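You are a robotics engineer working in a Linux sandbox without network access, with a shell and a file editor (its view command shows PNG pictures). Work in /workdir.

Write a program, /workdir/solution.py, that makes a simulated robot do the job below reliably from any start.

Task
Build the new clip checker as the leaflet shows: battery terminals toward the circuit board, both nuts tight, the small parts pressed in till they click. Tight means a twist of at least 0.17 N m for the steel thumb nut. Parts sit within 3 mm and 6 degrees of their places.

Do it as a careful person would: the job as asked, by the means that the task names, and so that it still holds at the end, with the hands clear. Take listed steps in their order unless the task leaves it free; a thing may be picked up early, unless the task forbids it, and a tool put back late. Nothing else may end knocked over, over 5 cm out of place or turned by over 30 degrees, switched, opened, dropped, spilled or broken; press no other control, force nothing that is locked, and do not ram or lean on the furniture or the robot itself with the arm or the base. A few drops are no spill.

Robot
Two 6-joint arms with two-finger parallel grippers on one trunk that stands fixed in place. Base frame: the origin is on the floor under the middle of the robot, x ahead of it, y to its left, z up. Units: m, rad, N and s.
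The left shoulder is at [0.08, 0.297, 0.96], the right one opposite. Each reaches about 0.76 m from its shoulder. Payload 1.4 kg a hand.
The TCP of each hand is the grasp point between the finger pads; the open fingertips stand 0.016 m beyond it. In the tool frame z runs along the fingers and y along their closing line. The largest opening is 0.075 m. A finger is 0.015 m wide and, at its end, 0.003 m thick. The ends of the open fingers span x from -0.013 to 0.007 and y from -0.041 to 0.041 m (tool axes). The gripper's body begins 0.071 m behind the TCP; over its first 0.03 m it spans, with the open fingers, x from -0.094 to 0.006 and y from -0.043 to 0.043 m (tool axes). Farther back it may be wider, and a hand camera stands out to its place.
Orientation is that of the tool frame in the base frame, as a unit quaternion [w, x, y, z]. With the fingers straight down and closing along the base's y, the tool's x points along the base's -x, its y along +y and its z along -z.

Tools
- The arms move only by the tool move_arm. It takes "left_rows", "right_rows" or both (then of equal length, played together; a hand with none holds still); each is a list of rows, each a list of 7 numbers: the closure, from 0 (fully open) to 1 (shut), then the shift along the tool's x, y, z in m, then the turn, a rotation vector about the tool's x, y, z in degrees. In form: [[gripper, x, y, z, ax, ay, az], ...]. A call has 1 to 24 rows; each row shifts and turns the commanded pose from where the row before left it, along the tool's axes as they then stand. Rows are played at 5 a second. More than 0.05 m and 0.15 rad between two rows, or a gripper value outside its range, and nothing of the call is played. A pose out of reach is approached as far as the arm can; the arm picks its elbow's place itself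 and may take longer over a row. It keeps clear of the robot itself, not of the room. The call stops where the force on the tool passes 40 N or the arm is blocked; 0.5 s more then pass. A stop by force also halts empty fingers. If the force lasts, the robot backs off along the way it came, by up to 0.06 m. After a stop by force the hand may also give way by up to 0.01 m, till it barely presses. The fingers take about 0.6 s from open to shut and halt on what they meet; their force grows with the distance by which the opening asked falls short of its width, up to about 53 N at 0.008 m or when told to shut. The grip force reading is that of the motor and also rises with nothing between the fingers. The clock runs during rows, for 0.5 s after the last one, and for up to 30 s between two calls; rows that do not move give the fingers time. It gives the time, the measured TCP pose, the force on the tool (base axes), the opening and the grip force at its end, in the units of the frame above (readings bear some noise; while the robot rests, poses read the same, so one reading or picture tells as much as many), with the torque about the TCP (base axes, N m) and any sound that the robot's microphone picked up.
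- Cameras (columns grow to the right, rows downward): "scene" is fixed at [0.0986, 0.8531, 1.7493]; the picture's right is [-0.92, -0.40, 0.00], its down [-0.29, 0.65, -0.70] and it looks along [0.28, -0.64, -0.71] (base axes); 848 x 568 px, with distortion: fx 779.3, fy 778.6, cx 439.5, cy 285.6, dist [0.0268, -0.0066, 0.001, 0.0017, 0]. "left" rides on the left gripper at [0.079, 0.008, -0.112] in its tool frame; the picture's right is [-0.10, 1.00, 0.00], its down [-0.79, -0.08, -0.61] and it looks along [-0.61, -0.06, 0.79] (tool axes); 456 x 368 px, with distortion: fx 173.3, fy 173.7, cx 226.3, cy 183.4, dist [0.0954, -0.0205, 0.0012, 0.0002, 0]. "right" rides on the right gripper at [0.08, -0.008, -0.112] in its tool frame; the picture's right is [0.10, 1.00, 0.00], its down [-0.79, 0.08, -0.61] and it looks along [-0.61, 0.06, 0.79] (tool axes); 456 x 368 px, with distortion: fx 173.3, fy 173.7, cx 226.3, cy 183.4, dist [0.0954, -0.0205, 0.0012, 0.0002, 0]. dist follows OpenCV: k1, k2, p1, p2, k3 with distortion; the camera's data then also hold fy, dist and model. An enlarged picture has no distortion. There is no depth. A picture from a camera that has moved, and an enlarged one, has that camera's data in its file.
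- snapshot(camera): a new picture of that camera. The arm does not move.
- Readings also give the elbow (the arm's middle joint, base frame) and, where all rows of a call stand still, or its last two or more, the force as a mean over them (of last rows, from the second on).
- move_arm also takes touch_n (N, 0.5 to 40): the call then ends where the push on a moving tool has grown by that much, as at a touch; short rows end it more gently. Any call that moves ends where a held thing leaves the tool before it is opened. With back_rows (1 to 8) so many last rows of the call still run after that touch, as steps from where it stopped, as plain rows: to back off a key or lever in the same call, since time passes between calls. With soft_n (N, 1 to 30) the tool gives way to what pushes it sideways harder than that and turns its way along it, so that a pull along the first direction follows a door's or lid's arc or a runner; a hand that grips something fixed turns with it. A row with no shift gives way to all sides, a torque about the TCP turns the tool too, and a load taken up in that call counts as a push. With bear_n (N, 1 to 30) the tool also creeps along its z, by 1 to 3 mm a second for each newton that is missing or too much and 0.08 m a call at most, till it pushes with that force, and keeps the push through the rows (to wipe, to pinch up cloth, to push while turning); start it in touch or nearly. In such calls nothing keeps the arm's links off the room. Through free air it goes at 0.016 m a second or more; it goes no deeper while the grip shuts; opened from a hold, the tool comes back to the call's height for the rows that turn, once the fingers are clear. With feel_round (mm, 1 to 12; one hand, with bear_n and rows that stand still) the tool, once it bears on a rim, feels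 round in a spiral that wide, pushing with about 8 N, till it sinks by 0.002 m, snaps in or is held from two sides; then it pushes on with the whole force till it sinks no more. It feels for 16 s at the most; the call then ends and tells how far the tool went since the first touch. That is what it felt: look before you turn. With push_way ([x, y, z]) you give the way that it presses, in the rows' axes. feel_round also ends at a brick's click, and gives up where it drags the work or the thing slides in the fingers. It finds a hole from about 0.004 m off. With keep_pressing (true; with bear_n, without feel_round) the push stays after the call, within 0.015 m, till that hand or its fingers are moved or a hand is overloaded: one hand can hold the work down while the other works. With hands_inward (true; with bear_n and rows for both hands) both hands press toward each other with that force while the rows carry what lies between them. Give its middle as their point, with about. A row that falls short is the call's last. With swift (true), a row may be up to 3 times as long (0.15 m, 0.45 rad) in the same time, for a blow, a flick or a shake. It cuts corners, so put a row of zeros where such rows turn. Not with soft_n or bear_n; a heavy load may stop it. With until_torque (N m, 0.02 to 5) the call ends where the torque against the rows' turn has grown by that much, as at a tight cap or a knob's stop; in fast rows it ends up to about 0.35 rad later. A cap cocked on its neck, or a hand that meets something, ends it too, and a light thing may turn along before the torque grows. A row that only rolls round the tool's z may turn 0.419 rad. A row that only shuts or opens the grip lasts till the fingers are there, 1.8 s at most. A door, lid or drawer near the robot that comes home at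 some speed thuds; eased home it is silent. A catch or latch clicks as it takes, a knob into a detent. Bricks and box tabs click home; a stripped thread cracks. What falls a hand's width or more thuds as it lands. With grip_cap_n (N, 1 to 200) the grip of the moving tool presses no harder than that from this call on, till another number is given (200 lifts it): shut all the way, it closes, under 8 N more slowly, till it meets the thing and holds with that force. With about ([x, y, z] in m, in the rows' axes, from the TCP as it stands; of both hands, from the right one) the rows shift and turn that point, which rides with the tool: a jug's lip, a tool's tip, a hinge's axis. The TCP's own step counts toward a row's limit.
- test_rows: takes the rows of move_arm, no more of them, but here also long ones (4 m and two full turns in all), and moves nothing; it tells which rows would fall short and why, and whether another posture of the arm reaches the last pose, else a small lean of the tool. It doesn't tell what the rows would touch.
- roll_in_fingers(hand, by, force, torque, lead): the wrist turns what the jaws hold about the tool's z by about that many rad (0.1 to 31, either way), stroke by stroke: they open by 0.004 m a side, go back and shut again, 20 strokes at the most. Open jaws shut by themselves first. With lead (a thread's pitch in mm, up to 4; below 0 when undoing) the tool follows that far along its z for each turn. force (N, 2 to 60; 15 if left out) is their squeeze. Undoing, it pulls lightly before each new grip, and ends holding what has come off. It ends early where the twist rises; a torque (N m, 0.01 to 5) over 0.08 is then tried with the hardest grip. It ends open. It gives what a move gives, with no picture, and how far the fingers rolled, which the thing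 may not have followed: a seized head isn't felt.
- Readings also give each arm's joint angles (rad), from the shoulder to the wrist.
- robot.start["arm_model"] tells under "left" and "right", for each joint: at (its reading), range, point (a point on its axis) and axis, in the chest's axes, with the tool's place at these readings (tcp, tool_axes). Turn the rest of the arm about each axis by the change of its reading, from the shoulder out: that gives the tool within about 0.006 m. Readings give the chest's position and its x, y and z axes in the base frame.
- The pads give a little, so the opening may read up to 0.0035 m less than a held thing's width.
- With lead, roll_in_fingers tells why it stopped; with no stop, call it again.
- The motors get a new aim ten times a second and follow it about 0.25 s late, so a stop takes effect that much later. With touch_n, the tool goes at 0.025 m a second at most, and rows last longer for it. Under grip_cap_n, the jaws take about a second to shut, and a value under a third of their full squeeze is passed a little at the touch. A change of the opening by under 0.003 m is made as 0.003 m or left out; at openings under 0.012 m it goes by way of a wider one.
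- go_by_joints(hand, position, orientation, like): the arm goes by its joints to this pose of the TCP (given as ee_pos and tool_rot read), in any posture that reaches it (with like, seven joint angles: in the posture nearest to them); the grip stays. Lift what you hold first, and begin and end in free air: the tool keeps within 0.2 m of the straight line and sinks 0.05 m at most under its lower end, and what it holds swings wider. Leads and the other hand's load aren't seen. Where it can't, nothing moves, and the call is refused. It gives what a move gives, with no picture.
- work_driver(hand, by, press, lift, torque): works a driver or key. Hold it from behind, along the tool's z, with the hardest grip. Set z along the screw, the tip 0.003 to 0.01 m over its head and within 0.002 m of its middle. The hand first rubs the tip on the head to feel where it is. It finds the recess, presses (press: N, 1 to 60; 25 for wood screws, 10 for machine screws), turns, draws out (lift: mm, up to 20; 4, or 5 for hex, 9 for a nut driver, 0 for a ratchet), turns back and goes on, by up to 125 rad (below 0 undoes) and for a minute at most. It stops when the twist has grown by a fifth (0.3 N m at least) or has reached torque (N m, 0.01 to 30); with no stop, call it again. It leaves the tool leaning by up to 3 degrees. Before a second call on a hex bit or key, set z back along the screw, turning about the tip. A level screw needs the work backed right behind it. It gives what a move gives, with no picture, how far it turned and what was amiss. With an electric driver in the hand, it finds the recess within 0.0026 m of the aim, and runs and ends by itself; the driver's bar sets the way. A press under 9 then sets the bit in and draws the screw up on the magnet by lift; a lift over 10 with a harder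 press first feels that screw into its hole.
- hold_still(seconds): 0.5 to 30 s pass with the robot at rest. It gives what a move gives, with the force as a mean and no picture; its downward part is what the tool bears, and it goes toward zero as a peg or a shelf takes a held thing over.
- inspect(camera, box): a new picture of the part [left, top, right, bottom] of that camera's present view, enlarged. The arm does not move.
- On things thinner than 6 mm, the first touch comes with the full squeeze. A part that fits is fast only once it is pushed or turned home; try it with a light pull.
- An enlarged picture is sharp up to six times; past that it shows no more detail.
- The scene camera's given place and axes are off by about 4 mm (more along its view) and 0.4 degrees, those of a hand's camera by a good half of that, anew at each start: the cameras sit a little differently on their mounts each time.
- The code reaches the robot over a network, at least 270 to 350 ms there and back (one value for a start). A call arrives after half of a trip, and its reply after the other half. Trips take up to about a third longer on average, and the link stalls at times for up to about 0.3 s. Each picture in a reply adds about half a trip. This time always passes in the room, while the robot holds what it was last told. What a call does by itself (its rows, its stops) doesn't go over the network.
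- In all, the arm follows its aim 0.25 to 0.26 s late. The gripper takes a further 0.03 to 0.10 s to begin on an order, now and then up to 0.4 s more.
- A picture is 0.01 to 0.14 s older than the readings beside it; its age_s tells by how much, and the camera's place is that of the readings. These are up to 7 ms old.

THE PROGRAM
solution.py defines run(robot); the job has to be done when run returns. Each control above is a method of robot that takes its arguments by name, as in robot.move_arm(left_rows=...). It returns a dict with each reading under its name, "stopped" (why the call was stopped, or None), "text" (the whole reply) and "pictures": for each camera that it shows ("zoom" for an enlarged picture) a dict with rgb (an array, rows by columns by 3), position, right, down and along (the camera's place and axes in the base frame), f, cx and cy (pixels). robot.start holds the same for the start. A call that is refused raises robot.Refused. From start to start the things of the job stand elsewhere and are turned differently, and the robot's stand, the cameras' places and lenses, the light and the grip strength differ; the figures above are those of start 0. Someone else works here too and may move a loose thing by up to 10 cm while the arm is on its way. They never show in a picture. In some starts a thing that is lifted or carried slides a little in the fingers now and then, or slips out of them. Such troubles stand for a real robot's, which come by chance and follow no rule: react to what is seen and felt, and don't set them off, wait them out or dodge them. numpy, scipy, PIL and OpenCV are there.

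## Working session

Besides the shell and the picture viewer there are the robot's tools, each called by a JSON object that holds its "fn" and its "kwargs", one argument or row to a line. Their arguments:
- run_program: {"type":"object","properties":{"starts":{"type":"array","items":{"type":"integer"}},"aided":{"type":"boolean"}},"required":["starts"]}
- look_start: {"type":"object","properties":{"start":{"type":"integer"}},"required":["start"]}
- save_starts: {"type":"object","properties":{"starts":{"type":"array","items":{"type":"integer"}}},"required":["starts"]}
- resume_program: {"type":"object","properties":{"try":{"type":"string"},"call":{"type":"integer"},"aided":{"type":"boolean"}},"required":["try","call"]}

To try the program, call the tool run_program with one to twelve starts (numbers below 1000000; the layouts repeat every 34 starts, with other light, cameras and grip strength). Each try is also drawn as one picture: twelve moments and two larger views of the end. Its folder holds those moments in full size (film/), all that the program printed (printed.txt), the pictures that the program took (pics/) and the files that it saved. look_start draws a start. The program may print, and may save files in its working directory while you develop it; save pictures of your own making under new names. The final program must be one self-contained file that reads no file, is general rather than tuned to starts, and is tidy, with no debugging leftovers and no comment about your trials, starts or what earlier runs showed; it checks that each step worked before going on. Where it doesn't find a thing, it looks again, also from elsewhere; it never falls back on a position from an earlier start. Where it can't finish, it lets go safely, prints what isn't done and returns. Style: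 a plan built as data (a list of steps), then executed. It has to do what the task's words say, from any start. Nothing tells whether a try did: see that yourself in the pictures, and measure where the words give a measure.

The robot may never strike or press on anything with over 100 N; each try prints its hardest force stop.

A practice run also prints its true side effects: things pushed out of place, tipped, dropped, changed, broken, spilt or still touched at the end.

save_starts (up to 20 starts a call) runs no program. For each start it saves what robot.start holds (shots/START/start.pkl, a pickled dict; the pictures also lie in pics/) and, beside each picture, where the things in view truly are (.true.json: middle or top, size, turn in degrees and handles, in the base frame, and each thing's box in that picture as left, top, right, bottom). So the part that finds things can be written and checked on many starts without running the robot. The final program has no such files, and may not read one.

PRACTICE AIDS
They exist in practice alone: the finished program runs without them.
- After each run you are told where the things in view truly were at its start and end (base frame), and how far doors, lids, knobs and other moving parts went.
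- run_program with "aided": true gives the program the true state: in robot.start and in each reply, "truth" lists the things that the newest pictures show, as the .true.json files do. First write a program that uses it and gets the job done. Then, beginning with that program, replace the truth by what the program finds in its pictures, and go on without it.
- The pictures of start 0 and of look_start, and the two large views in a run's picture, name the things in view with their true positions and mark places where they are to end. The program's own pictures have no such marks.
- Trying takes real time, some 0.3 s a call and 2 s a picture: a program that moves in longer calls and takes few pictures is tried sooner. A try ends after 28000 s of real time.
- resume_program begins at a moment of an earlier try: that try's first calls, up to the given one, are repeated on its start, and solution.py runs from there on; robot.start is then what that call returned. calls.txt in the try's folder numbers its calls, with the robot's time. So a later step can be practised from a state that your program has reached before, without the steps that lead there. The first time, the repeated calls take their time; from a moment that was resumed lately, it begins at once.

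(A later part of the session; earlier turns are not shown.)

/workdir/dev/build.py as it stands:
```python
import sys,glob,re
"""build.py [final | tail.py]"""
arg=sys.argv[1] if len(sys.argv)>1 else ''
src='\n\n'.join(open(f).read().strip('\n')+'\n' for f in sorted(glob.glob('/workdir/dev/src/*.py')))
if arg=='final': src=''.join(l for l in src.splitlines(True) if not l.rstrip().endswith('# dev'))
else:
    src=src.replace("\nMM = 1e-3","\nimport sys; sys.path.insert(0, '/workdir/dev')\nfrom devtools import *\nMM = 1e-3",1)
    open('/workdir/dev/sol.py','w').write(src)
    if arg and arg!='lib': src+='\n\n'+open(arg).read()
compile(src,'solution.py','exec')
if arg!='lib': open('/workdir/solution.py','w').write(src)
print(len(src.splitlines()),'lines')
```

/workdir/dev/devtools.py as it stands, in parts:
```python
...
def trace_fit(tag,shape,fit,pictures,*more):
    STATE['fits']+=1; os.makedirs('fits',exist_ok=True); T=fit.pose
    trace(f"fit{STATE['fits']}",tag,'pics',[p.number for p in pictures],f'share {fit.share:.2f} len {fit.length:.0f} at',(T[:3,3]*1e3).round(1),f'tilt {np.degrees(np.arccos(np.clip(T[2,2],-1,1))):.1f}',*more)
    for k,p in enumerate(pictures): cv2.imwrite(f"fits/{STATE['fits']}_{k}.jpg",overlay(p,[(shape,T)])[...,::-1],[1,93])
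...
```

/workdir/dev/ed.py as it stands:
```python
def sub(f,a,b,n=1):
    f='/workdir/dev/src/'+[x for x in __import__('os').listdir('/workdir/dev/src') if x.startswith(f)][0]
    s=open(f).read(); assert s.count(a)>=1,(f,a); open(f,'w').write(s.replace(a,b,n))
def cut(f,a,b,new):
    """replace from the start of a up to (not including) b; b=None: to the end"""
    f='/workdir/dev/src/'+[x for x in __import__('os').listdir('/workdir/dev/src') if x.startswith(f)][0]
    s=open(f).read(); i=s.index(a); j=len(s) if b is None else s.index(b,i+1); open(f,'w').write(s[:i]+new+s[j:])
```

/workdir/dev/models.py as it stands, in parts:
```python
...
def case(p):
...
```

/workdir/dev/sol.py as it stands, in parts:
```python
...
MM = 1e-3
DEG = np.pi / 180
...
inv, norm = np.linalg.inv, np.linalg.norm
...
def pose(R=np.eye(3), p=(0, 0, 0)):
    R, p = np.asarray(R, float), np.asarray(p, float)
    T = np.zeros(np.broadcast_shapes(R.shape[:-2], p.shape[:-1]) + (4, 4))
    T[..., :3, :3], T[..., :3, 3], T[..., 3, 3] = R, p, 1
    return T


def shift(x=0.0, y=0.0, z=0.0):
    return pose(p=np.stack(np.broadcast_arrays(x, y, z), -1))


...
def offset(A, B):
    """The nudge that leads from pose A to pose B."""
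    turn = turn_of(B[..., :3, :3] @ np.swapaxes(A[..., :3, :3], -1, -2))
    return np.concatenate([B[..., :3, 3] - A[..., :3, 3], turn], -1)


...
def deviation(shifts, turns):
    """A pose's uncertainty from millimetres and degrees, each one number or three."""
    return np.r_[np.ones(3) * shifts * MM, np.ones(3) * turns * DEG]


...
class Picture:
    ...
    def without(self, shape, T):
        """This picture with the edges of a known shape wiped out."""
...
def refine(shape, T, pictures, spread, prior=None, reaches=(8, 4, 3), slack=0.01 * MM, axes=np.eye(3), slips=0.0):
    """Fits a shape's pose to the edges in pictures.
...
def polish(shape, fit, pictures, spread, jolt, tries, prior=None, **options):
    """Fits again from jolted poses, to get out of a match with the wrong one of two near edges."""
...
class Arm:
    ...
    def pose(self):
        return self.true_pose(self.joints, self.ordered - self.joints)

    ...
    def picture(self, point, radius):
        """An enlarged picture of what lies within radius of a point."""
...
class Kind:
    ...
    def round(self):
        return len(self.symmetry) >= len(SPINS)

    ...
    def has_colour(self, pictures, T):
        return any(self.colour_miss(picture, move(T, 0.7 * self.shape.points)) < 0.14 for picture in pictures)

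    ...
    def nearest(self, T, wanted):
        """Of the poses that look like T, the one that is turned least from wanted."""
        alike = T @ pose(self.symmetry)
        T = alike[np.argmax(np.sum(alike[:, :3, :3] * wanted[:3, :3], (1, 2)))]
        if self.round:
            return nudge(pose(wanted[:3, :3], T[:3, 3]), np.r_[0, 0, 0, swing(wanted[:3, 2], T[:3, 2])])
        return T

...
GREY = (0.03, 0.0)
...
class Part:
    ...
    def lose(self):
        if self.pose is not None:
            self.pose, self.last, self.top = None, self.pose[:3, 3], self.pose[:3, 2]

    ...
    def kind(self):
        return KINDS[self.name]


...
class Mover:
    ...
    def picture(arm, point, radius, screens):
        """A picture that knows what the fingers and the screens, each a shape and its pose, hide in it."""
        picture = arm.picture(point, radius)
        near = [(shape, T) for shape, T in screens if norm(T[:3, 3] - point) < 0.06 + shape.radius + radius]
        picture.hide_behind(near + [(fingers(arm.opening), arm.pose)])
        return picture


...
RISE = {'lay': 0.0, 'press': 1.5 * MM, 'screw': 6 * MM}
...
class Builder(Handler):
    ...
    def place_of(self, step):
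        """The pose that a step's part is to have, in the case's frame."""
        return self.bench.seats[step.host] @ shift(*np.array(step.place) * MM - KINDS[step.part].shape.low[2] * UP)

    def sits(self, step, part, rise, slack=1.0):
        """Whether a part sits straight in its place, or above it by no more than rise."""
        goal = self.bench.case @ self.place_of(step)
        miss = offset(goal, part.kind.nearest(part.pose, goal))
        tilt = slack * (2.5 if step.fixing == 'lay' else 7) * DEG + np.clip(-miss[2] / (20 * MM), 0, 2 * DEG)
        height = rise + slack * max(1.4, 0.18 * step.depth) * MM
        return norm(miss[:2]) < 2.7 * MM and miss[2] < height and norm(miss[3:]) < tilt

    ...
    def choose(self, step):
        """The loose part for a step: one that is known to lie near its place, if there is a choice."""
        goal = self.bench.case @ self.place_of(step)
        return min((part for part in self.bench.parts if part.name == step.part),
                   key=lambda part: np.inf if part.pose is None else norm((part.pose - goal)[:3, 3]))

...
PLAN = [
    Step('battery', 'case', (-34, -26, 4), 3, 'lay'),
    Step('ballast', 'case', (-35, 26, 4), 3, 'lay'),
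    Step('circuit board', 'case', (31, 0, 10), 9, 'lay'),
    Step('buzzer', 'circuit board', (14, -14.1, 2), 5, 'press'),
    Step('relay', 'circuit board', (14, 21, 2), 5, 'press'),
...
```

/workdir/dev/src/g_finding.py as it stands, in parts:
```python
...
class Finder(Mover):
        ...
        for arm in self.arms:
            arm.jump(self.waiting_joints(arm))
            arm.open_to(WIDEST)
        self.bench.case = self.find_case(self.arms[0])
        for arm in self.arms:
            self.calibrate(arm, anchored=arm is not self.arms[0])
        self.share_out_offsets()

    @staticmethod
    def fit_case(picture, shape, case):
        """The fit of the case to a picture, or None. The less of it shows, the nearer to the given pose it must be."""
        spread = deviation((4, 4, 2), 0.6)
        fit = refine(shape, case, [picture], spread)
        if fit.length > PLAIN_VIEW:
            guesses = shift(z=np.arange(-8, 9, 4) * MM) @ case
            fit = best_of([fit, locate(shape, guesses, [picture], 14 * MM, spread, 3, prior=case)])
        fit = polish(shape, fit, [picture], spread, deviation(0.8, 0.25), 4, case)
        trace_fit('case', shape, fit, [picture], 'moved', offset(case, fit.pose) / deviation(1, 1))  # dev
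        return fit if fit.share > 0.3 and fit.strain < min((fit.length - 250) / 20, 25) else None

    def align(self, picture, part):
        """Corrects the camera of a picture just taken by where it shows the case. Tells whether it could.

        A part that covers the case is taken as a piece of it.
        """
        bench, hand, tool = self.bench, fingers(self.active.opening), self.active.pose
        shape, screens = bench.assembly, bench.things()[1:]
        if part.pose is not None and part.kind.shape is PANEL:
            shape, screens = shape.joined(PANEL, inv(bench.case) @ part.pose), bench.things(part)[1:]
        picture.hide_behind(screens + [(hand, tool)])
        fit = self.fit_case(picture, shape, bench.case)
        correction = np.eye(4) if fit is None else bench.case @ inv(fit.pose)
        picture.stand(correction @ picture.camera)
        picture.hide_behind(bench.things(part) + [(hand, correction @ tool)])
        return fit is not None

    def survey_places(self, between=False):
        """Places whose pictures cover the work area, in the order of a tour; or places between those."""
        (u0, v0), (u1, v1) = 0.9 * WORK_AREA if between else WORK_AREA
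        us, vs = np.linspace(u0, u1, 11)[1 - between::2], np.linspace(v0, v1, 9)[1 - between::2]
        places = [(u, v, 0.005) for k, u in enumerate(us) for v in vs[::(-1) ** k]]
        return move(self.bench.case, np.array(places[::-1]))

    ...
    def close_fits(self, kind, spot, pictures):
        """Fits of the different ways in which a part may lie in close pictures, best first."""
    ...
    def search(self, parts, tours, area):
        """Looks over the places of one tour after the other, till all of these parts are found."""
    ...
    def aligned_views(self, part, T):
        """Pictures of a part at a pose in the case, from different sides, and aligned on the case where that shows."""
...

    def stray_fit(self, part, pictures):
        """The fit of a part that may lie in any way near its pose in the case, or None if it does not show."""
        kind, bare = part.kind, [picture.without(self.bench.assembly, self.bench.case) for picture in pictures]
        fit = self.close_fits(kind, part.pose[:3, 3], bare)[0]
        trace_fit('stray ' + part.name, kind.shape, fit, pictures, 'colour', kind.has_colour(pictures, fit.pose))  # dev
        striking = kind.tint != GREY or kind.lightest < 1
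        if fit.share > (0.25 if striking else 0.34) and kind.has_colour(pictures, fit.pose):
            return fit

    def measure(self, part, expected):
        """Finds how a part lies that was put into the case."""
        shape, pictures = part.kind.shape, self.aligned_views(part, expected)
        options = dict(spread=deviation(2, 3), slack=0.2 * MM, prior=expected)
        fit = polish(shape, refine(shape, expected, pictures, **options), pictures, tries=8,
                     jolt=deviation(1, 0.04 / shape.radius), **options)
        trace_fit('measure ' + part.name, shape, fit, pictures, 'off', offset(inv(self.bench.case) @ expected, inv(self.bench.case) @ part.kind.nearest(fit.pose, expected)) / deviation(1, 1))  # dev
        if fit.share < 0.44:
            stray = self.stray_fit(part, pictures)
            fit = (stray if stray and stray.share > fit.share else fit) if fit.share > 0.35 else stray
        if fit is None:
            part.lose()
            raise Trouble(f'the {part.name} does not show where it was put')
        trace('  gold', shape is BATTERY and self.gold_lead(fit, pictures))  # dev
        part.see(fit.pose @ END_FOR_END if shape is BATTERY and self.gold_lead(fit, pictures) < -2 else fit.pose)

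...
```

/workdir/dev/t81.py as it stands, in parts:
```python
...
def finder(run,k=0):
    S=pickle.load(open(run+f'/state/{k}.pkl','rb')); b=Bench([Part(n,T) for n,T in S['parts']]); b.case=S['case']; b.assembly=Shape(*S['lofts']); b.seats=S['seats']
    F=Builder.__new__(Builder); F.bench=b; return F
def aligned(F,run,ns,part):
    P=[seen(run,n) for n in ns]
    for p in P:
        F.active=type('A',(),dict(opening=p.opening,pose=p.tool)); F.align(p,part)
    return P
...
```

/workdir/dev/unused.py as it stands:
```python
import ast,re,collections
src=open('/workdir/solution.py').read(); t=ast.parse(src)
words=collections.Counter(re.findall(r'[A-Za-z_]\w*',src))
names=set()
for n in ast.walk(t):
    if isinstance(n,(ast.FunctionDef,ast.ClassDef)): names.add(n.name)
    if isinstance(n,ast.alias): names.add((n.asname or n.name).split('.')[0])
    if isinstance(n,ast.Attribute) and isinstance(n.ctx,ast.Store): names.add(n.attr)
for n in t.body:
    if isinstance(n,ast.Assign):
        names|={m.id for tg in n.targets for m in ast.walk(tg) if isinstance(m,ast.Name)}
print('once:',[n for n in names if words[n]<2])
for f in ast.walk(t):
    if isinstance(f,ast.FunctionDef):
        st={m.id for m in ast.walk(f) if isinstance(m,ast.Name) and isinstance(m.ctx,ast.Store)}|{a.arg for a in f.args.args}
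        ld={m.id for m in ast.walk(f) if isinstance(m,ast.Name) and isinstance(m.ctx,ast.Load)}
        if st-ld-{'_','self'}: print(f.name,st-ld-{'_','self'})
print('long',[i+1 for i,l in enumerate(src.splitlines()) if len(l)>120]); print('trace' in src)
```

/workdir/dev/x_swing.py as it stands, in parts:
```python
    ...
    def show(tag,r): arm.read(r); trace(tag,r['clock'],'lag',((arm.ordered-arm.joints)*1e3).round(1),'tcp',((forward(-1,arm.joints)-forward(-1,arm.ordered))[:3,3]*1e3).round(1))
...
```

```bash
cd /workdir/dev; cat > t82.py <<'E'
from t81 import *
def tight(shape,fit,P):
    o=dict(spread=deviation(8,8),slack=0.2*MM)
    f=refine(shape,fit.pose,P,slips=fit.slips,**o)
    return polish(shape,f,P,tries=12,jolt=deviation(1.5,0.05/shape.radius),**o)
if __name__=='__main__':
  n=0
  for run in sorted(glob.glob('/workdir/runs/03[3-7]_start*')):
    if not os.path.exists(run+'/state/0.pkl'): continue
    for l in open(run+'/log.txt'):
        m=re.search(r'fit(\d+) (measure|stray) battery pics \[([\d, ]+)\]',l)
        if not m: continue
        F=finder(run); part=F.choose(PLAN[0]); goal=F.bench.case@F.place_of(PLAN[0]); part.pose=goal
        P=aligned(F,run,[int(n) for n in m[3].split(',')],part); kind=part.kind
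        bare=[p.without(F.bench.assembly,F.bench.case) for p in P]
        s=F.close_fits(kind,goal[:3,3],bare)[0]; t=tight(kind.shape,s,P); u=refine(kind.shape,t.pose,bare,deviation(0.01,0.01),reaches=(),slips=t.slips)
        d=lambda s:f'{s.share:.2f} {(offset(goal,kind.nearest(s.pose,goal))/deviation(1,1)).round(0)}'
        print(run[-11:],m[1],m[2][0],d(s),'->',d(t),f'bare {u.share:.2f}',flush=True)
E
time python3 t82.py
```

```text
033_start10 30 m 0.34 [-2. -0. -3.  2.  1. -1.] -> 0.50 [-1. -1. -1.  1.  1. -0.] bare 0.34
033_start12 31 m 0.40 [-0. -2.  0. -1. -0. -1.] -> 0.49 [-1. -2. -0. -1.  0. -0.] bare 0.39
033_start13 26 m 0.39 [-2.  4.  0.  3. -0. -0.] -> 0.55 [-1.  1. -0. -2.  1.  0.] bare 0.36
033_start16 28 m 0.45 [  1.   0.  -1.   1. -13.  -1.] -> 0.56 [  2.   0.   2.   1. -12.  -1.] bare 0.44
033_start16 37 m 0.45 [-0. -1.  0. -0.  2.  0.] -> 0.57 [-1. -0. -1.  0.  2.  0.] bare 0.45
033_start17 26 m 0.33 [-1.  1. -1. -1.  1. -0.] -> 0.45 [-1. -2. -1.  0. -3.  0.] bare 0.34
033_start17 35 m 0.52 [-2. -2. -1.  0.  1.  0.] -> 0.58 [-1. -1. -1.  1.  1.  0.] bare 0.49
/033_start4 32 m 0.52 [-2. -0. -1. -0. -3. -0.] -> 0.58 [-1. -0. -1.  0. -4. -0.] bare 0.50
/033_start4 40 s 0.35 [-1. -1.  9.  0. -1. -0.] -> 0.56 [-1. -1. -1.  1. -0.  0.] bare 0.23
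/033_start4 48 s 0.40 [1. 1. 5. 1. 1. 0.] -> 0.61 [-1. -0. -0.  2.  3.  0.] bare 0.34
/033_start4 61 m 0.39 [-1.  1. -1.  2.  0. -1.] -> 0.58 [-1.  1. -1.  1.  1. -1.] bare 0.33
035_start12 29 m 0.42 [-2.  2. -2. -0.  1.  0.] -> 0.49 [-1. -0. -1. -1.  0. -0.] bare 0.40
035_start12 38 m 0.39 [-2.  2. -2.  0.  2. -1.] -> 0.51 [-1. -1. -0. -0.  1. -1.] bare 0.40
/035_start2 30 m 0.38 [-2.  4.  1.  4.  1. -0.] -> 0.54 [-1.  0. -1.  1.  0.  1.] bare 0.37
/035_start3 43 m 0.45 [ 1. -3.  2. -2. -1. -0.] -> 0.53 [-1. -1.  0. -1. -0.  0.] bare 0.40
/035_start5 32 m 0.44 [-2.  2.  1.  3. -0.  1.] -> 0.53 [-1. -1.  0. -0.  0.  0.] bare 0.35
/035_start7 30 m 0.48 [-2. -0.  2.  1. -0.  0.] -> 0.56 [-1. -0.  0.  1. -0.  0.] bare 0.45
/035_start9 31 m 0.33 [-3.  3.  4.  2.  1. -0.] -> 0.48 [-1. -1. -1.  0.  1.  1.] bare 0.29
/036_start0 30 m 0.39 [-1.  2.  6.  2. -0.  0.] -> 0.57 [-2.  1.  0.  1.  0.  1.] bare 0.39
/036_start1 26 m 0.37 [ 1. -3.  4. -1. -2.  0.] -> 0.49 [-1. -1.  0. -0. -0.  1.] bare 0.35
036_start11 26 m 0.40 [-1. -6.  7. -3. -3.  0.] -> 0.60 [-1. -1. -0. -2.  1.  1.] bare 0.37
/036_start6 26 m 0.34 [-4.  1.  1.  2.  0. -0.] -> 0.49 [-1. -2.  1. -2.  1.  1.] bare 0.28
/036_start7 30 m 0.45 [-0. -2.  4. -1. -0.  0.] -> 0.53 [-1.  0.  0.  0. -0.  0.] bare 0.38
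/036_start8 28 m 0.36 [-3.  2.  2.  3.  1. -1.] -> 0.53 [-1. -0. -0.  0. -1. -0.] bare 0.37
037_start14 28 m 0.44 [  -2.    1.   -4. -179.    0.    1.] -> 0.59 [ -1.   1.  -0.   1.   0. 180.] bare 0.39
037_start15 31 m 0.40 [  0.   3.   2.   2. -11.  -1.] -> 0.47 [ -0.  -0.   2.   0. -13.  -1.] bare 0.34
037_start15 40 m 0.46 [-0. -3. -1.  0. -1.  0.] -> 0.53 [-1. -1. -1.  0. -4. -0.] bare 0.48
037_start15 48 s 0.36 [-3.  1. 13.  4. -0.  0.] -> 0.49 [-1. -2. -0.  1. -0.  1.] bare 0.20
037_start15 56 s 0.33 [-3. -2.  9. -2. -1. -0.] -> 0.49 [-1. -1.  3.  6. -2. -0.] bare 0.18
037_start15 59 s 0.44 [  0. -11.   3.  56.  24.  83.] -> 0.55 [  0. -14.   3.  60.  23.  82.] bare 0.29
037_start15 62 s 0.38 [ 1.  1.  1.  6. -4. -1.] -> 0.64 [-1. -1. -0. -1.  0. -0.] bare 0.35
037_start17 30 m 0.43 [ 1.  3.  1.  4. -3. -0.] -> 0.62 [-0. -1. -0.  1.  0.  0.] bare 0.40
037_start18 43 m 0.38 [ 2.  3.  8.  1. -2.  1.] -> 0.56 [-1.  0. -1.  1. -1. -0.] bare 0.38
037_start19 30 m 0.38 [-2.  1. -1.  2.  0. -0.] -> 0.52 [-1.  0. -1.  1.  1. -0.] bare 0.34
/037_start4 30 m 0.51 [-1. -2. -1.  0.  1. -1.] -> 0.62 [-1. -1. -1.  0. -3. -1.] bare 0.51
/037_start4 43 m 0.53 [-1. -1. -2.  0.  1. -0.] -> 0.60 [-1.  0. -1.  1.  1.  0.] bare 0.50
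real	3m10.154s
user	3m7.779s
sys	0m0.731s
```

```bash
cd /workdir/dev; cat > t83.py <<'E'
from t82 import *
for run in sorted(glob.glob('/workdir/runs/03[2-7]_start*')):
    if not os.path.exists(run+'/log.txt'): continue
    k=None
    for l in open(run+'/log.txt'):
        m=re.search(r'STEP (\d+)',l)
        if m: k=int(m[1])
        m=re.search(r'fit(\d+) stray ([a-z ]+) pics \[([\d, ]+)\] share ([\d.]+) len \d+ at \[([^\]]*)\] tilt ([\d.]+)',l)
        if not m or m[2]=='battery' or not os.path.exists(run+f'/state/{k}.pkl'): continue
        F=finder(run,k); part=F.choose(PLAN[k]); goal=F.bench.case@F.place_of(PLAN[k]); at=np.array(m[5].split(),float)*MM; part.pose=pose(goal[:3,:3],at)
        P=aligned(F,run,[int(n) for n in m[3].split(',')],part); kind=part.kind
        bare=[p.without(F.bench.assembly,F.bench.case) for p in P]
        s=F.close_fits(kind,at,bare)[0]; t=tight(kind.shape,s,P); u=refine(kind.shape,t.pose,bare,deviation(0.01,0.01),reaches=(),slips=t.slips)
        d=lambda s:f'{s.share:.2f} L{s.length:.0f} {((s.pose-goal)[:3,3]*1e3).round(0)} t{np.arccos(np.clip(s.pose[2,2],-1,1))/DEG:.0f}'
        print(run[-11:],m[1],m[2],m[4],'|',d(s),'->',d(t),f'bare {u.share:.2f}',kind.has_colour(P,s.pose),flush=True)
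E
time python3 t83.py
```

```text
032_start12 101 panel 0.09 | 0.09 L2193 [  4.  -3. -12.] t2 -> 0.20 L1929 [  8.  -4. -23.] t2 bare 0.05 False
032_start17 101 circuit board 0.36 | 0.36 L981 [ 1.  1. -1.] t0 -> 0.37 L992 [ 0.  0. -0.] t0 bare 0.35 True
032_start17 115 buzzer 0.30 | 0.29 L99 [ 2. -2.  5.] t117 -> 0.52 L98 [ 2. -2.  3.] t118 bare 0.29 True
032_start17 204 relay 0.41 | 0.42 L116 [ 0. -3.  4.] t33 -> 0.63 L117 [-0.  1.  3.] t28 bare 0.39 True
032_start19 80 ballast 0.49 | 0.49 L343 [-9.  4.  4.] t0 -> 0.52 L342 [-9.  5.  5.] t1 bare 0.48 True
032_start19 98 ballast 0.33 | 0.33 L328 [-0. -1. -3.] t1 -> 0.42 L369 [-1. -1.  0.] t0 bare 0.32 True
033_start10 44 ballast 0.27 | 0.26 L326 [-0. -1.  6.] t5 -> 0.43 L290 [-1. -1. -0.] t1 bare 0.28 True
033_start17 55 circuit board 0.35 | 0.35 L989 [ 1.  1. -0.] t0 -> 0.36 L988 [ 1.  1. -0.] t0 bare 0.34 True
035_start12 48 ballast 0.27 | 0.28 L243 [-1. -3. -1.] t1 -> 0.41 L260 [-1. -1. -0.] t1 bare 0.25 True
035_start12 239 orange lens 0.33 | 0.33 L85 [3. 2. 2.] t32 -> 0.49 L86 [4. 2. 2.] t43 bare 0.25 True
035_start12 254 orange lens 0.33 | 0.34 L90 [-3.  3.  2.] t52 -> 0.52 L88 [-3.  2.  1.] t58 bare 0.31 True
035_start12 269 orange lens 0.31 | 0.31 L89 [-4.  0.  1.] t53 -> 0.49 L90 [-4.  0.  1.] t54 bare 0.27 True
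035_start12 284 orange lens 0.32 | 0.30 L90 [ 4. -1.  1.] t54 -> 0.52 L90 [ 3. -1.  1.] t61 bare 0.28 True
035_start12 289 orange lens 0.39 | 0.39 L85 [ 3. -1.  0.] t62 -> 0.54 L84 [ 3. -2.  1.] t61 bare 0.39 True
/035_start2 181 red lens 0.45 | 0.45 L80 [ 5. -1. -0.] t47 -> 0.59 L86 [ 4. -1.  1.] t52 bare 0.42 True
/035_start5 191 rocker 0.48 | 0.48 L210 [-5.  0.  0.] t46 -> 0.63 L219 [-4.  0.  2.] t47 bare 0.47 True
/035_start7 46 ballast 0.28 | 0.27 L319 [-44.  59.   1.] t91 -> 0.27 L320 [-40.  60.  -3.] t92 bare 0.27 False
/035_start7 49 ballast 0.29 | 0.29 L203 [-77.   2.  -4.] t26 -> 0.49 L190 [-71.   1.  -4.] t38 bare 0.25 True
/035_start7 52 ballast 0.30 | 0.30 L406 [-2. -3. -2.] t22 -> 0.42 L348 [ -1.   0. -10.] t9 bare 0.22 True
/035_start7 80 ballast 0.24 | 0.20 L227 [-66.  54.  -3.] t78 -> 0.25 L183 [-63.  54.  -4.] t71 bare 0.23 True
/035_start7 83 ballast 0.20 | 0.21 L380 [-1. -1. -1.] t21 -> 0.36 L328 [ 0. -1. -5.] t14 bare 0.10 True
/036_start0 252 green lens 0.41 | 0.39 L87 [-2.  3.  1.] t47 -> 0.56 L83 [-3.  3.  2.] t43 bare 0.37 True
/036_start1 187 orange lens 0.27 | 0.24 L101 [0. 0. 7.] t149 -> 0.35 L105 [1. 1. 3.] t145 bare 0.13 True
/036_start7 44 ballast 0.27 | 0.27 L315 [ 0. -1. -6.] t2 -> 0.40 L366 [-1. -1.  0.] t2 bare 0.25 True
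037_start17 50 circuit board 0.36 | 0.36 L1001 [ 1.  1. -0.] t0 -> 0.38 L1008 [ 0.  0. -0.] t0 bare 0.36 True
037_start17 225 orange lens 0.33 | 0.29 L97 [ 1.  1. -3.] t138 -> 0.55 L103 [-2.  1.  0.] t122 bare 0.22 True
037_start18 85 relay 0.40 | 0.41 L120 [-1.  5.  4.] t59 -> 0.66 L122 [-0.  3.  2.] t59 bare 0.36 True
037_start19 49 circuit board 0.41 | 0.41 L993 [ 1.  1. -0.] t0 -> 0.43 L989 [ 0.  0. -0.] t0 bare 0.40 True
037_start19 117 nut 0.24 | 0.20 L156 [29. 89. -1.] t97 -> 0.27 L121 [32. 90. -9.] t82 bare 0.25 True
037_start19 120 nut 0.25 | 0.25 L185 [ 45. 104.   4.] t93 -> 0.19 L154 [ 46. 103.   1.] t87 bare 0.15 True
037_start19 123 nut 0.08 | 0.15 L117 [27. 48. -9.] t21 -> 0.37 L67 [ 28.  47. -11.] t14 bare 0.12 False
real	2m46.973s
user	2m44.188s
sys	0m1.435s
```

```bash
cd /workdir/dev; cat > e42.py <<'E'
from ed import *
cut('g_',"    def stray_fit(self, part, pictures):","        if fit is None:\n            part.lose()","""    @staticmethod
    def exact_fit(shape, T, pictures, spread, slips=0.0):
        \"\"\"The fit of a shape near a pose, in pictures that are aligned on the case.\"\"\"
        options = dict(spread=spread, slack=0.2 * MM, prior=T)
        fit = refine(shape, T, pictures, slips=slips, **options)
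        return polish(shape, fit, pictures, tries=10, jolt=deviation(1.1, 0.04 / shape.radius), **options)

    def stray_fit(self, part, pictures):
        \"\"\"The fit of a part that may lie in any way near its pose in the case, or None if it does not show.\"\"\"
        kind, bare = part.kind, [picture.without(self.bench.assembly, self.bench.case) for picture in pictures]
        rough = self.close_fits(kind, part.pose[:3, 3], bare)[0]
        exact = self.exact_fit(kind.shape, rough.pose, pictures, deviation(8, 8), rough.slips)
        trace_fit('stray ' + part.name, kind.shape, exact, pictures, 'rough', rough.share, rough.pose[:3, 3] * 1e3, 'colour', kind.has_colour(pictures, rough.pose))  # dev
        striking, clear = kind.tint != GREY or kind.lightest < 1, exact.share > 0.44
        if rough.share > (0.25 if striking else 0.3 if clear else 0.34) and kind.has_colour(pictures, rough.pose):
            return exact if clear else rough

    def measure(self, part, expected):
        \"\"\"Finds how a part lies that was put into the case.\"\"\"
        shape, pictures = part.kind.shape, self.aligned_views(part, expected)
        fit = self.exact_fit(shape, expected, pictures, deviation(2, 3))
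        trace_fit('measure ' + part.name, shape, fit, pictures, 'off', offset(inv(self.bench.case) @ expected, inv(self.bench.case) @ part.kind.nearest(fit.pose, expected)) / deviation(1, 1))  # dev
        if fit.share < 0.44:
            stray = self.stray_fit(part, pictures)
            if fit.share < 0.35 or stray and stray.share > fit.share + 0.05:
                fit = stray
""")
sub('k_',"(-34, -26, 4)","(-34, -26.5, 4)")
sub('k_',"(-35, 26, 4)","(-34.5, 25.6, 4)")
E
PYTHONPATH=. python3 e42.py; python3 build.py lib; python3 unused.py; cat > t84.py <<'E'
"""all measures with share<0.44, old outcome vs new; and find_in_case on empty places"""
from t81 import *
for run in sorted(glob.glob('/workdir/runs/03[5-7]_start*')):
    if not os.path.exists(run+'/log.txt'): continue
    k=None
    for l in open(run+'/log.txt'):
        m=re.search(r'STEP (\d+)',l)
        if m: k=int(m[1])
        m=re.search(r'fit(\d+) measure ([a-z ]+) pics \[([\d, ]+)\] share ([\d.]+)',l)
        if not m or float(m[4])>0.44 or not os.path.exists(run+f'/state/{k}.pkl'): continue
        F=finder(run,k); st=PLAN[k]; part=F.choose(st); goal=shift(z=RISE[st.fixing])@F.bench.case@F.place_of(st); part.pose=goal
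        P=aligned(F,run,[int(n) for n in m[3].split(',')],part); F.aligned_views=lambda *a:P
        try: F.measure(part,goal); out=f'{((part.pose-goal)[:3,3]*1e3).round(1)} t{np.arccos(np.clip(part.pose[2,2],-1,1))/DEG:.0f} sits {F.sits(st,part,RISE[st.fixing]*1.3)}'
        except Trouble as t: out=str(t)
        print(run[-11:],m[1],m[2],m[4],out,flush=True)
E
time python3 t84.py
```

```text
2266 lines
once: ['*']
long [1228, 1404, 1472, 1837, 1867, 1927, 2056, 2066, 2075, 2080, 2137]
True
035_start12 47 ballast 0.41 [-0.5 -0.8  0. ] t1 sits True
035_start12 238 orange lens 0.28 [4.  1.5 0.2] t43 sits False
035_start12 253 orange lens 0.27 [-2.9  2.5 -0.3] t57 sits False
035_start12 268 orange lens 0.27 [-3.5  0.1 -0. ] t54 sits False
035_start12 283 orange lens 0.37 [ 3.3 -1.2 -0.3] t61 sits False
035_start12 288 orange lens 0.25 [ 3.1 -1.6 -0.7] t61 sits False
/035_start2 180 red lens 0.31 [ 4.1 -1.3 -0.3] t52 sits False
/035_start5 190 rocker 0.31 [-4.   0.2  0.1] t47 sits False
/035_start9 188 green lens 0.44 [ 0.1 -0.2 -0.3] t1 sits True
/036_start0 251 green lens 0.32 [-2.6  3.1  0.5] t43 sits False
/036_start1 186 orange lens 0.43 [-0.   0.2  0.4] t1 sits True
/036_start7 43 ballast 0.39 [-0.4 -0.8  0.3] t2 sits True
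037_start17 49 circuit board 0.38 [ 0.4 -0.  -0.1] t0 sits True
037_start17 224 orange lens 0.25 [-3.1  1.8 -0.5] t58 sits False
037_start18 84 relay 0.44 [-0.2  3.3 -1.4] t2 sits False
037_start19 48 circuit board 0.43 [ 0.   0.2 -0. ] t0 sits True
real	1m27.561s
user	1m25.898s
sys	0m1.105s
```

```bash
cd /workdir/dev; cat > e43.py <<'E'
from ed import *
sub('g_',"        if fit.share < 0.44:\n            stray","        if fit.share < 0.44 or fit.strain > 2:\n            stray")
E
PYTHONPATH=. python3 e43.py; cd ..; grep -n "TROUBLE" runs/037_start{17,18,19,4}/log.txt | cut -c1-220
```

```text
runs/037_start17/log.txt:82:[704s c265] TROUBLE go_by_joints was refused: it found no way there; nothing moved
runs/037_start17/log.txt:867:[3735s c1788] TROUBLE the orange lens does not go into its place
runs/037_start17/log.txt:961:[3952s c1934] TROUBLE the orange lens does not go into its place
runs/037_start18/log.txt:120:[709s c302] TROUBLE the battery does not go into its place
runs/037_start18/log.txt:374:[1612s c759] TROUBLE the left arm was stopped: stopped in row 8 (left hand): the held thing left the tool; the commanded pose is now the measured one
runs/037_start18/log.txt:488:[2226s c1045] TROUBLE the left arm was stopped: stopped in row 9 (left hand): the held thing left the tool; the commanded pose is now the measured one
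runs/037_start19/log.txt:347:[1781s c797] TROUBLE the right arm was stopped: stopped in row 9 (right hand): the held thing left the tool; the commanded pose is now the measured one
runs/037_start19/log.txt:761:[3514s c1636] TROUBLE there is no way to bring the orange lens to its place
runs/037_start4/log.txt:141:[824s c356] TROUBLE the right arm was stopped: stopped in row 7 (right hand): the held thing left the tool; the commanded pose is now the measured one
runs/037_start4/log.txt:462:[2285s c1085] TROUBLE the fingers miss the nut
```

```bash
cd /workdir/dev; cat src/h_*
```

```text
# ---------------------------------------------------------------- Choosing grips

LEANS = np.add.outer([0, 90, 180, 270], [0, 10, 20, 28, 35, 40, 45, 50, 55, 62, 70, 80]).ravel() * DEG
REGRIP, HOVER, STROKE_STEP, NUT_WIDTH = 6.0, 35 * MM, 8, 24.4 * MM

# Ways to shove a part: how deep under its top (mm), how far behind it the fingers start (1 is clear of it), and a fine.
SHOVES = [(9, 1, 0), (6, 1, 3), (3, 0.8, 7), (3, 0.3, 10), (2, 0, 15)]


@lru_cache(None)
def grips(kind):
    """The ways to take a kind of part: the tool's poses in the part's frame, the widths, and how poor each hold is."""
    found = []
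    for axis in range(kind.round, 2 if kind.floor else 3):
        size, middle, e = np.array(kind.grip, float), np.array(kind.grip_at, float), np.roll(np.eye(3), -axis, 0)
        if kind.round and axis == 1:
            size[0] = 4
        elif kind.round:
            size, middle = np.array([4, 4, (kind.shape.high - kind.shape.low)[2] / MM]), np.zeros(3)
        half = e[1:] @ size / 2
        face = middle + (grid(*[np.linspace(-1, 1, 25)[1::2]] * 2) * half) @ e[1:]
        turns = [np.c_[np.cross(y, z), y, z] for y in (e[0], -e[0])
                 for z in np.cos(LEANS)[:, None] * e[1] + np.sin(LEANS)[:, None] * e[2]]
        asides = np.arange(-4, 6, 1.5) if kind.round else [-3, 0, 3, 6] + [-10, 13] * int(half.max() > 13)
        for R in np.swapaxes(kind.distinct(np.swapaxes(turns, 1, 2)), 1, 2):
            for aside, depth in grid(asides, np.arange(-5, 8, 2)):
                tip = middle + R @ (aside, 0, depth)
                x, _, z = ((face - tip) @ R).T
                touch = ((z < -1) & (z > -34) & (x < 5.5) & (x > 0.84 * z - 4.5)).reshape(12, 12)
                touch = (touch & touch.all(1, keepdims=True) if kind.round else touch).ravel()
                area = 4 * half.prod() * touch.mean()
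                if area > 10 and (not kind.floor or tip[2] - 6.5 * abs(R[2, 0]) > kind.floor):
                    lever = norm((face[touch].mean(0) - middle) * (1, 1, 0.3))
                    flaw = 40 / area + (lever / 8) ** 2
                    found.append((pose(R, tip * MM - R[:, 2] * FINGERTIP), size[axis] * MM, flaw))
    return [np.array(column) for column in zip(*found)]


def way_out(tools):
    """The direction in which the open fingers leave a part: as steeply up as their closing line allows."""
    return unit(UP - tools[..., :3, 1] * tools[..., 2:3, 1])


def effort(arm, relief, tools, width, least=1.5 * MM):
    """The cost of gripping or letting go in each of the tool's poses (infinite if it cannot be), and the opening.

    least is the gap to be kept under the fingers; with a small one, the rest of the hand may get nearer to things
    too, and the joints to their limits.
    """
    cost, opening = np.full(len(tools), np.inf), np.full(len(tools), np.nan)
    tips = grid([-5.5 * MM, 6.5 * MM], [-width / 2, width / 2], [FINGERTIP])
    use = np.nonzero(relief.gap(relief.exact, tools, tips) > max(least, 0))[0]
    for z in (0, HOVER):
        use = use[arm.leeway(shift(z=z) @ tools[use]) > np.interp(least, (0.5 * MM, 1.5 * MM), (0.015, 0.05))]
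    hovers = shift(z=HOVER) @ tools[use]
    elbow = np.minimum(inverse(arm.side, hovers), arm.rough_joints(hovers))[:, 2]
    for chunk in np.array_split(np.arange(len(use)), len(use) // 1000 + 1):
        T = tools[use[chunk]]
        ends, rest = relief.room(arm, T, width, relief.exact, tight=least < 1 * MM)
        strain = (np.maximum(1 - elbow[chunk], 0) / 0.3) ** 2 + 5 * (1 + T[:, 2, 2]) + (T[:, 2, 1] / 0.25) ** 2
        strain += np.where(np.minimum(ends, rest - 1.5 * MM) > least, np.maximum(10 * MM - rest, 0) / (5 * MM), np.inf)
        strain += 2.5 * relief.hides((T @ (0, 0, 0.008, 1))[:, :3], (T @ arm.eye)[:, :3, 3] + HOVER * UP)
        body = move(T, grid([-94, -44, 6], [-66, 66], [-62, -80, -98]) * MM)
        shelf = np.maximum(body[..., 0] - SHELF_FRONT, body[..., 2] - SHELF_TOP).min(1)
        strain += np.where(shelf > 0, np.maximum(20 * MM - shelf, 0) / (6 * MM), np.inf)
        left = np.isfinite(strain)
        for spare, layer, fine in ((16, relief.wide, 0), (16, relief.near, 0.7), (8, relief.near, 1.5),
                                   (6, relief.exact, 4)):
            clear = np.nonzero(left)[0]
            clear = clear[relief.gap(layer, T[clear], hand_points(round(width / MM) + spare)[0]) > least]
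            cost[use[chunk][clear]], opening[use[chunk][clear]] = strain[clear] + fine, width + spare * MM
            left[clear] = False
    return cost, opening


def slant_fine(tools):
    """The cost of fitting a part with the fingers aslant, which gives less room and less control."""
    return 2 * (np.arccos(np.clip(-tools[..., 2, 2], -1, 1)) / (30 * DEG)) ** 2


def failure_fine(arm, tools, failed):
    """The cost of poses of the tool that are like those in which this arm has failed."""
    return sum(3 * np.exp(6 * (np.sum(tools[:, :3, :3] * T[:3, :3], (1, 2)) - 3))
               * (norm((tools - T)[:, :2, 3], axis=1) < 0.05) for by, T in failed if by is arm)


def longest_stroke(arms, relief, T):
    """The arm, and its tool's poses in a nut's frame, that turn the nut at T furthest clockwise in one grip."""
    turns, options = pose(rot(2, -np.arange(0, 360, STROKE_STEP) * DEG)), []
    for arm, lean in itertools.product(arms, range(-10, 56, 5)):
        R = leaning(0, lean)
        tip = np.array([0.145 * lean - 2.3, 0, 6 * abs(R[2, 0]) - 3]) * MM
        seats = turns @ pose(R, tip - R @ (0.5 * MM, 0, FINGERTIP))
        costs = effort(arm, relief, T @ seats, NUT_WIDTH + 4 * MM)[0]
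        for first, count in itertools.product(range(len(turns)), range(4, 21)):
            stroke = np.arange(first, first + count) % len(turns)
            options.append(((count - 1) / (1 + 0.06 * costs[stroke].max()), arm, seats[stroke]))
    worth, arm, seats = max(options, key=lambda option: option[0])
    if worth == 0:
        raise Hopeless('no arm can turn the nut')
    return arm, seats


def wrist_lever(arm, tools, point):
    """The lever by which a push straight down at a point of the tool bends the wrist."""
    return norm(point_rates(arm.side, arm.rough_joints(tools), point)[..., 3:, 2], axis=-1)


def pushing_pose(arms, relief, part):
    """The arm, its tool's pose and the point of it that push best on the top of an upright part."""
    axes = leaning(*grid(np.arange(0, 360, 10), np.arange(-10, 51, 5)).T)
    points = np.c_[np.interp(axes[:, 2, 0], (-0.1, 0.1), (6.5, -5.5)), [(0, 16)] * len(axes)] * MM
    top = part.pose[:3, 3] + (part.kind.shape.high[2] - 0.5 * MM) * UP
    tools = pose(axes, top - (axes @ points[..., None])[..., 0])
    costs = [effort(arm, relief, tools, part.kind.fingertip_gap)[0] + failure_fine(arm, tools, part.failed)
             + (wrist_lever(arm, tools, FINGERTIP * UP) / 0.03) ** 2 for arm in arms]
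    a, k = np.unravel_index(np.argmin(costs), np.shape(costs))
    if np.isinf(costs[a][k]):
        raise Hopeless('no arm can press there')
    return arms[a], tools[k], points[k]


def shoving_poses(point, gap):
    """Poses of the tool in which the lowest bit of the fingers, so far apart, stands on a point."""
    axes = leaning(*grid(np.arange(0, 360, 10), np.arange(-10, 51, 3), np.arange(-30, 31, 10)).T)
    ends = move(pose(axes), hand_points(round(gap / MM))[0])
    lowest = ends[..., 2:].min(1)
    low = ends[..., 2:] < lowest[:, None] + 6 * MM
    return pose(axes, point - np.c_[(ends[..., :2] * low).sum(1) / low.sum(1), lowest])


@dataclass
class Grip:
    """An arm, its tool's pose in the held part's frame, and the gap of the fingers before and after they shut.

    origin is the tool's pose where it takes the part.
    """
    arm: Arm
    seat: np.ndarray
    opening: float
    width: float
    origin: np.ndarray


class Route:
    """How a part gets to its goal, where it may be tilted by one of the tilts: directly, or by way of the mat.

    toll is what going there directly costs on top. If the part is to go directly, aim is the tool's pose at its goal.
    """

    def __init__(self, arms, bench, part, goal, tilts, toll):
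        self.toll, self.aim = toll, None
        self.arms, self.part, self.kind, self.relief = arms, part, part.kind, bench.relief(part)
        self.seats, self.widths, self.flaws = grips(self.kind)
        self.alike = pose(self.kind.symmetry)
        self.goals, self.fines = self.tilted(goal @ self.alike, tilts)
        fines = self.fines[:, None] + slant_fine(self.goals[:, None, :3, :3] @ self.seats[:, :3, :3])
        endings = self.efforts(self.goals, 0.25)[0] + fines[:, None]
        self.finish, self.best_goals = endings.min(0) + self.flaws, endings.argmin(0)

    def tilted(self, poses, tilts):
        """The poses, also tilted a little about their lowest points, and a fine for each."""
        turns = [(np.eye(3), 0)] + [(rot(axis, sign * tilt * DEG), tilt / 3) for tilt in tilts
                                    for axis, sign in grid([0, 1], [1, -1])]
        turns, fines = (np.array(column) for column in zip(*turns))
        R = poses[:, None, :3, :3] @ turns
        before, after = (-(M[..., 2, :] @ self.kind.shape.points.T).min(-1, keepdims=True) for M in (R[:, :1], R))
        lever = (R @ poses[:, None, 2, :3, None])[..., 0] * before
        places = poses[:, None, :3, 3] + lever * (1, 1, 0) + (after - before) * UP
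        return pose(R, places).reshape(-1, 4, 4), np.tile(fines, len(poses))

    def efforts(self, poses, skew, least=1.5 * MM):
        """Costs and openings by pose, arm and grip; the closing line may slope by the sine skew."""
        costs, openings = np.full((2, len(poses), len(self.arms), len(self.seats)), np.inf, np.float32)
        slope, fall = (poses[:, 2, :3] @ self.seats[:, :3, axis].T for axis in (1, 2))
        for width in np.unique(self.widths):
            p, g = np.nonzero((fall < -0.55) & (abs(slope) < skew) & (self.widths == width))
            for a, arm in enumerate(self.arms):
                tools = poses[p] @ self.seats[g]
                costs[p, a, g], openings[p, a, g] = effort(arm, self.relief, tools, width, least)
                costs[p, a, g] += failure_fine(arm, tools, self.part.failed)
        return costs, openings

    @cached_property
    def stages(self):
        """Poses on the mat to put the part down in, the cost of going on from each, and of going there by each grip."""
        kind, relief, poses = self.kind, self.relief, []
        turns = kind.orientations(20)
        upright = [(R @ self.alike[:, :3, :3])[..., 2, 2].max(-1) for R in (turns[:, None], self.part.pose[:3, :3])]
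        turns = turns[upright[0] > min(upright[1], 0.9) - 0.8]
        room = cv2.distanceTransform((abs(relief.exact - MAT) < 0.1 * MM).astype(np.uint8), cv2.DIST_L2, 3)
        cells = grid(*[np.arange(0, count, 8) for count in relief.CELLS])
        cells = cells[np.argsort(-room[tuple(cells.T)])[:np.sum(room[tuple(cells.T)] > 22)]]
        for R in turns:
            free = shift(*(relief.CORNER + cells * MM).T) @ kind.resting(R, (0, 0), MAT)
            free = free[relief.gap(relief.wide, free, kind.shape.bulk) > -1 * MM]
            for _ in range(7):
                poses += list(free[:1])
                free = free[norm((free - free[:1])[:, :2, 3], axis=1) > 0.07]
        poses = np.array(poses).reshape(-1, 4, 4)
        takes, gives = np.zeros((2, len(poses), *self.finish.shape), np.float32)
        for k, T in enumerate(poses):
            alike, fines = self.tilted(T @ self.alike, (10,) * int(T[2, 2] > 0.9))
            costs = self.efforts(alike, 0.1)[0]
            takes[k], gives[k] = costs[fines == 0].min(0), (costs + fines[:, None, None]).min(0)
        onward = self.finish
        for _ in range(4):
            values = (takes + onward).min((1, 2)) + REGRIP
            staged = (gives + values[:, None, None]).min(0, initial=np.inf) + self.flaws
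            onward = np.minimum(self.finish, staged)
        return poses, values, staged

    def take(self, least):
        """The best grip for the part as it lies, or None. It may have to swivel into the fingers.

        least is the gap to be kept under the fingers; below zero, they may brush past things.
        """
        T = self.part.pose
        if self.kind.round:
            T = T @ pose(rot(2, np.arctan2(T[2, 1], T[2, 0])))
        swivels = np.repeat([0, -15, 15], len(self.alike))
        poses = nudge(T, np.outer(swivels * DEG, np.r_[0, 0, 0, UP])) @ np.resize(self.alike, (len(swivels), 4, 4))
        costs, openings = self.efforts(poses, 0.55, least)
        costs += abs(swivels)[:, None, None] / 4
        direct = self.finish + self.toll
        onward = direct if (costs + direct).min() < 2 * REGRIP else np.minimum(direct, self.stages[2])
        p, a, g = np.unravel_index(np.argmin(costs + onward), costs.shape)
        self.cost = (costs + onward)[p, a, g]  # dev
        self.parts = np.array([costs[p, a, g], self.flaws[g], self.finish[a, g] - self.flaws[g], swivels[p]])  # dev
        if np.isinf((costs + onward)[p, a, g]):
            return None
        self.aim = self.goals[self.best_goals[a, g]] @ self.seats[g] if direct[a, g] <= onward[a, g] else None
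        self.part.pose = T @ self.alike[p % len(self.alike)]
        return Grip(self.arms[a], self.seats[g], float(openings[p, a, g]), self.widths[g], poses[p] @ self.seats[g])

    def free_run(self, direction):
        """How far the part has to slide in a direction till it can be gripped; zero if it cannot get so far."""
        for length in np.array([12, 22, 32, 50, 80, 115, 150]) * MM:
            path = shift(*np.outer(direction, np.linspace(0, length, 24))) @ self.part.pose
            if abs(self.relief.gap(self.relief.near, path, self.kind.shape.points)).max() > 2 * MM:
                break
            if np.isfinite(self.efforts(path[-1] @ self.alike, 0.55)[0]).any():
                return length
        return 0

    def shove(self):
        """How to push the part to where it can be gripped: the arm and its tool's poses on the way. Or None.

        The fingers come down as far behind the part, and push as deep under its top, as there is room for.
        """
        T, shape, gap, options = self.part.pose, self.kind.shape, self.kind.fingertip_gap, []
        tools = shoving_poses(np.r_[T[:2, 3], move(T, shape.points)[:, 2].max()], gap)
        rolls = self.kind.round and abs(T[2, 2]) < 0.5
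        for R in rot(2, np.arctan2(T[1, 2], T[0, 2]) + np.arange(0, 360, 90 if rolls else 15) * DEG):
            length = self.free_run(R[:, 0])
            for arm, aside, (depth, behind, fine) in itertools.product(self.arms, (0, -4, 4), SHOVES) if length else ():
                start = -behind * (shape.radius + 10 * MM)
                stops = np.linspace(start, length, int((length - start) / (12 * MM)) + 2)
                way, costs = shift(*R @ grid(stops, [aside * MM], [-depth * MM]).T), np.zeros(len(tools))
                for step in way:
                    use = np.isfinite(costs)
                    costs[use] = np.maximum(costs[use], effort(arm, self.relief, step @ tools[use], gap, -2 * MM)[0])
                cornerwise = np.sin(2 * np.arccos(tools[:, :3, 1] @ R[:, 0])) ** 2
                costs += failure_fine(arm, way[0] @ tools, self.part.failed) + 3 * cornerwise
                costs += fine + abs(aside) + length / (15 * MM)
                options.append((costs.min(), arm, way @ tools[np.argmin(costs)]))
        cost, *shove = min(options, key=lambda option: option[0], default=[np.inf])
        self.cost = cost  # dev
        return shove if np.isfinite(cost) else None

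    def best_put(self, grip, poses, fines):
        """Of some poses for the held part, the best one's cost, that pose, and the opening for letting go there."""
        tools = poses @ grip.seat
        use = np.nonzero((tools[:, 2, 2] < -0.5) & (abs(tools[:, 2, 1]) < 0.3))[0]
        fines = fines[use] + failure_fine(grip.arm, tools[use], self.part.failed)
        for least in (1.5 * MM, 0.5 * MM):
            costs, openings = effort(grip.arm, self.relief, tools[use], grip.width, least)
            if np.isfinite(costs).any():
                k = np.argmin(costs + fines)
                return (costs + fines)[k], poses[use[k]], openings[k]
        return np.inf, None, None

    def give(self, grip):
        """Where to put the part that is truly held so: its pose, whether that is the goal, and the opening."""
        cost, T, opening = self.best_put(grip, self.goals, self.fines + slant_fine(self.goals @ grip.seat))
        if cost + self.toll < (REGRIP if self.aim is None else np.inf):
            return T, True, opening
        if self.aim is not None:
            self.part.failed.append((grip.arm, self.aim))
        stages, values, _ = self.stages
        poses, fines = self.tilted((stages[:, None] @ self.alike).reshape(-1, 4, 4), (6, 12))
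        fines = fines + np.repeat(np.minimum(values, 100), len(poses) // max(len(stages), 1))
        for drop in (0, 3 * MM):
            cost, T, opening = self.best_put(grip, shift(z=drop) @ poses, fines)
            if np.isfinite(cost):
                return T, False, opening
        raise Trouble(f'there is no room to put the {self.part.name} down')
```

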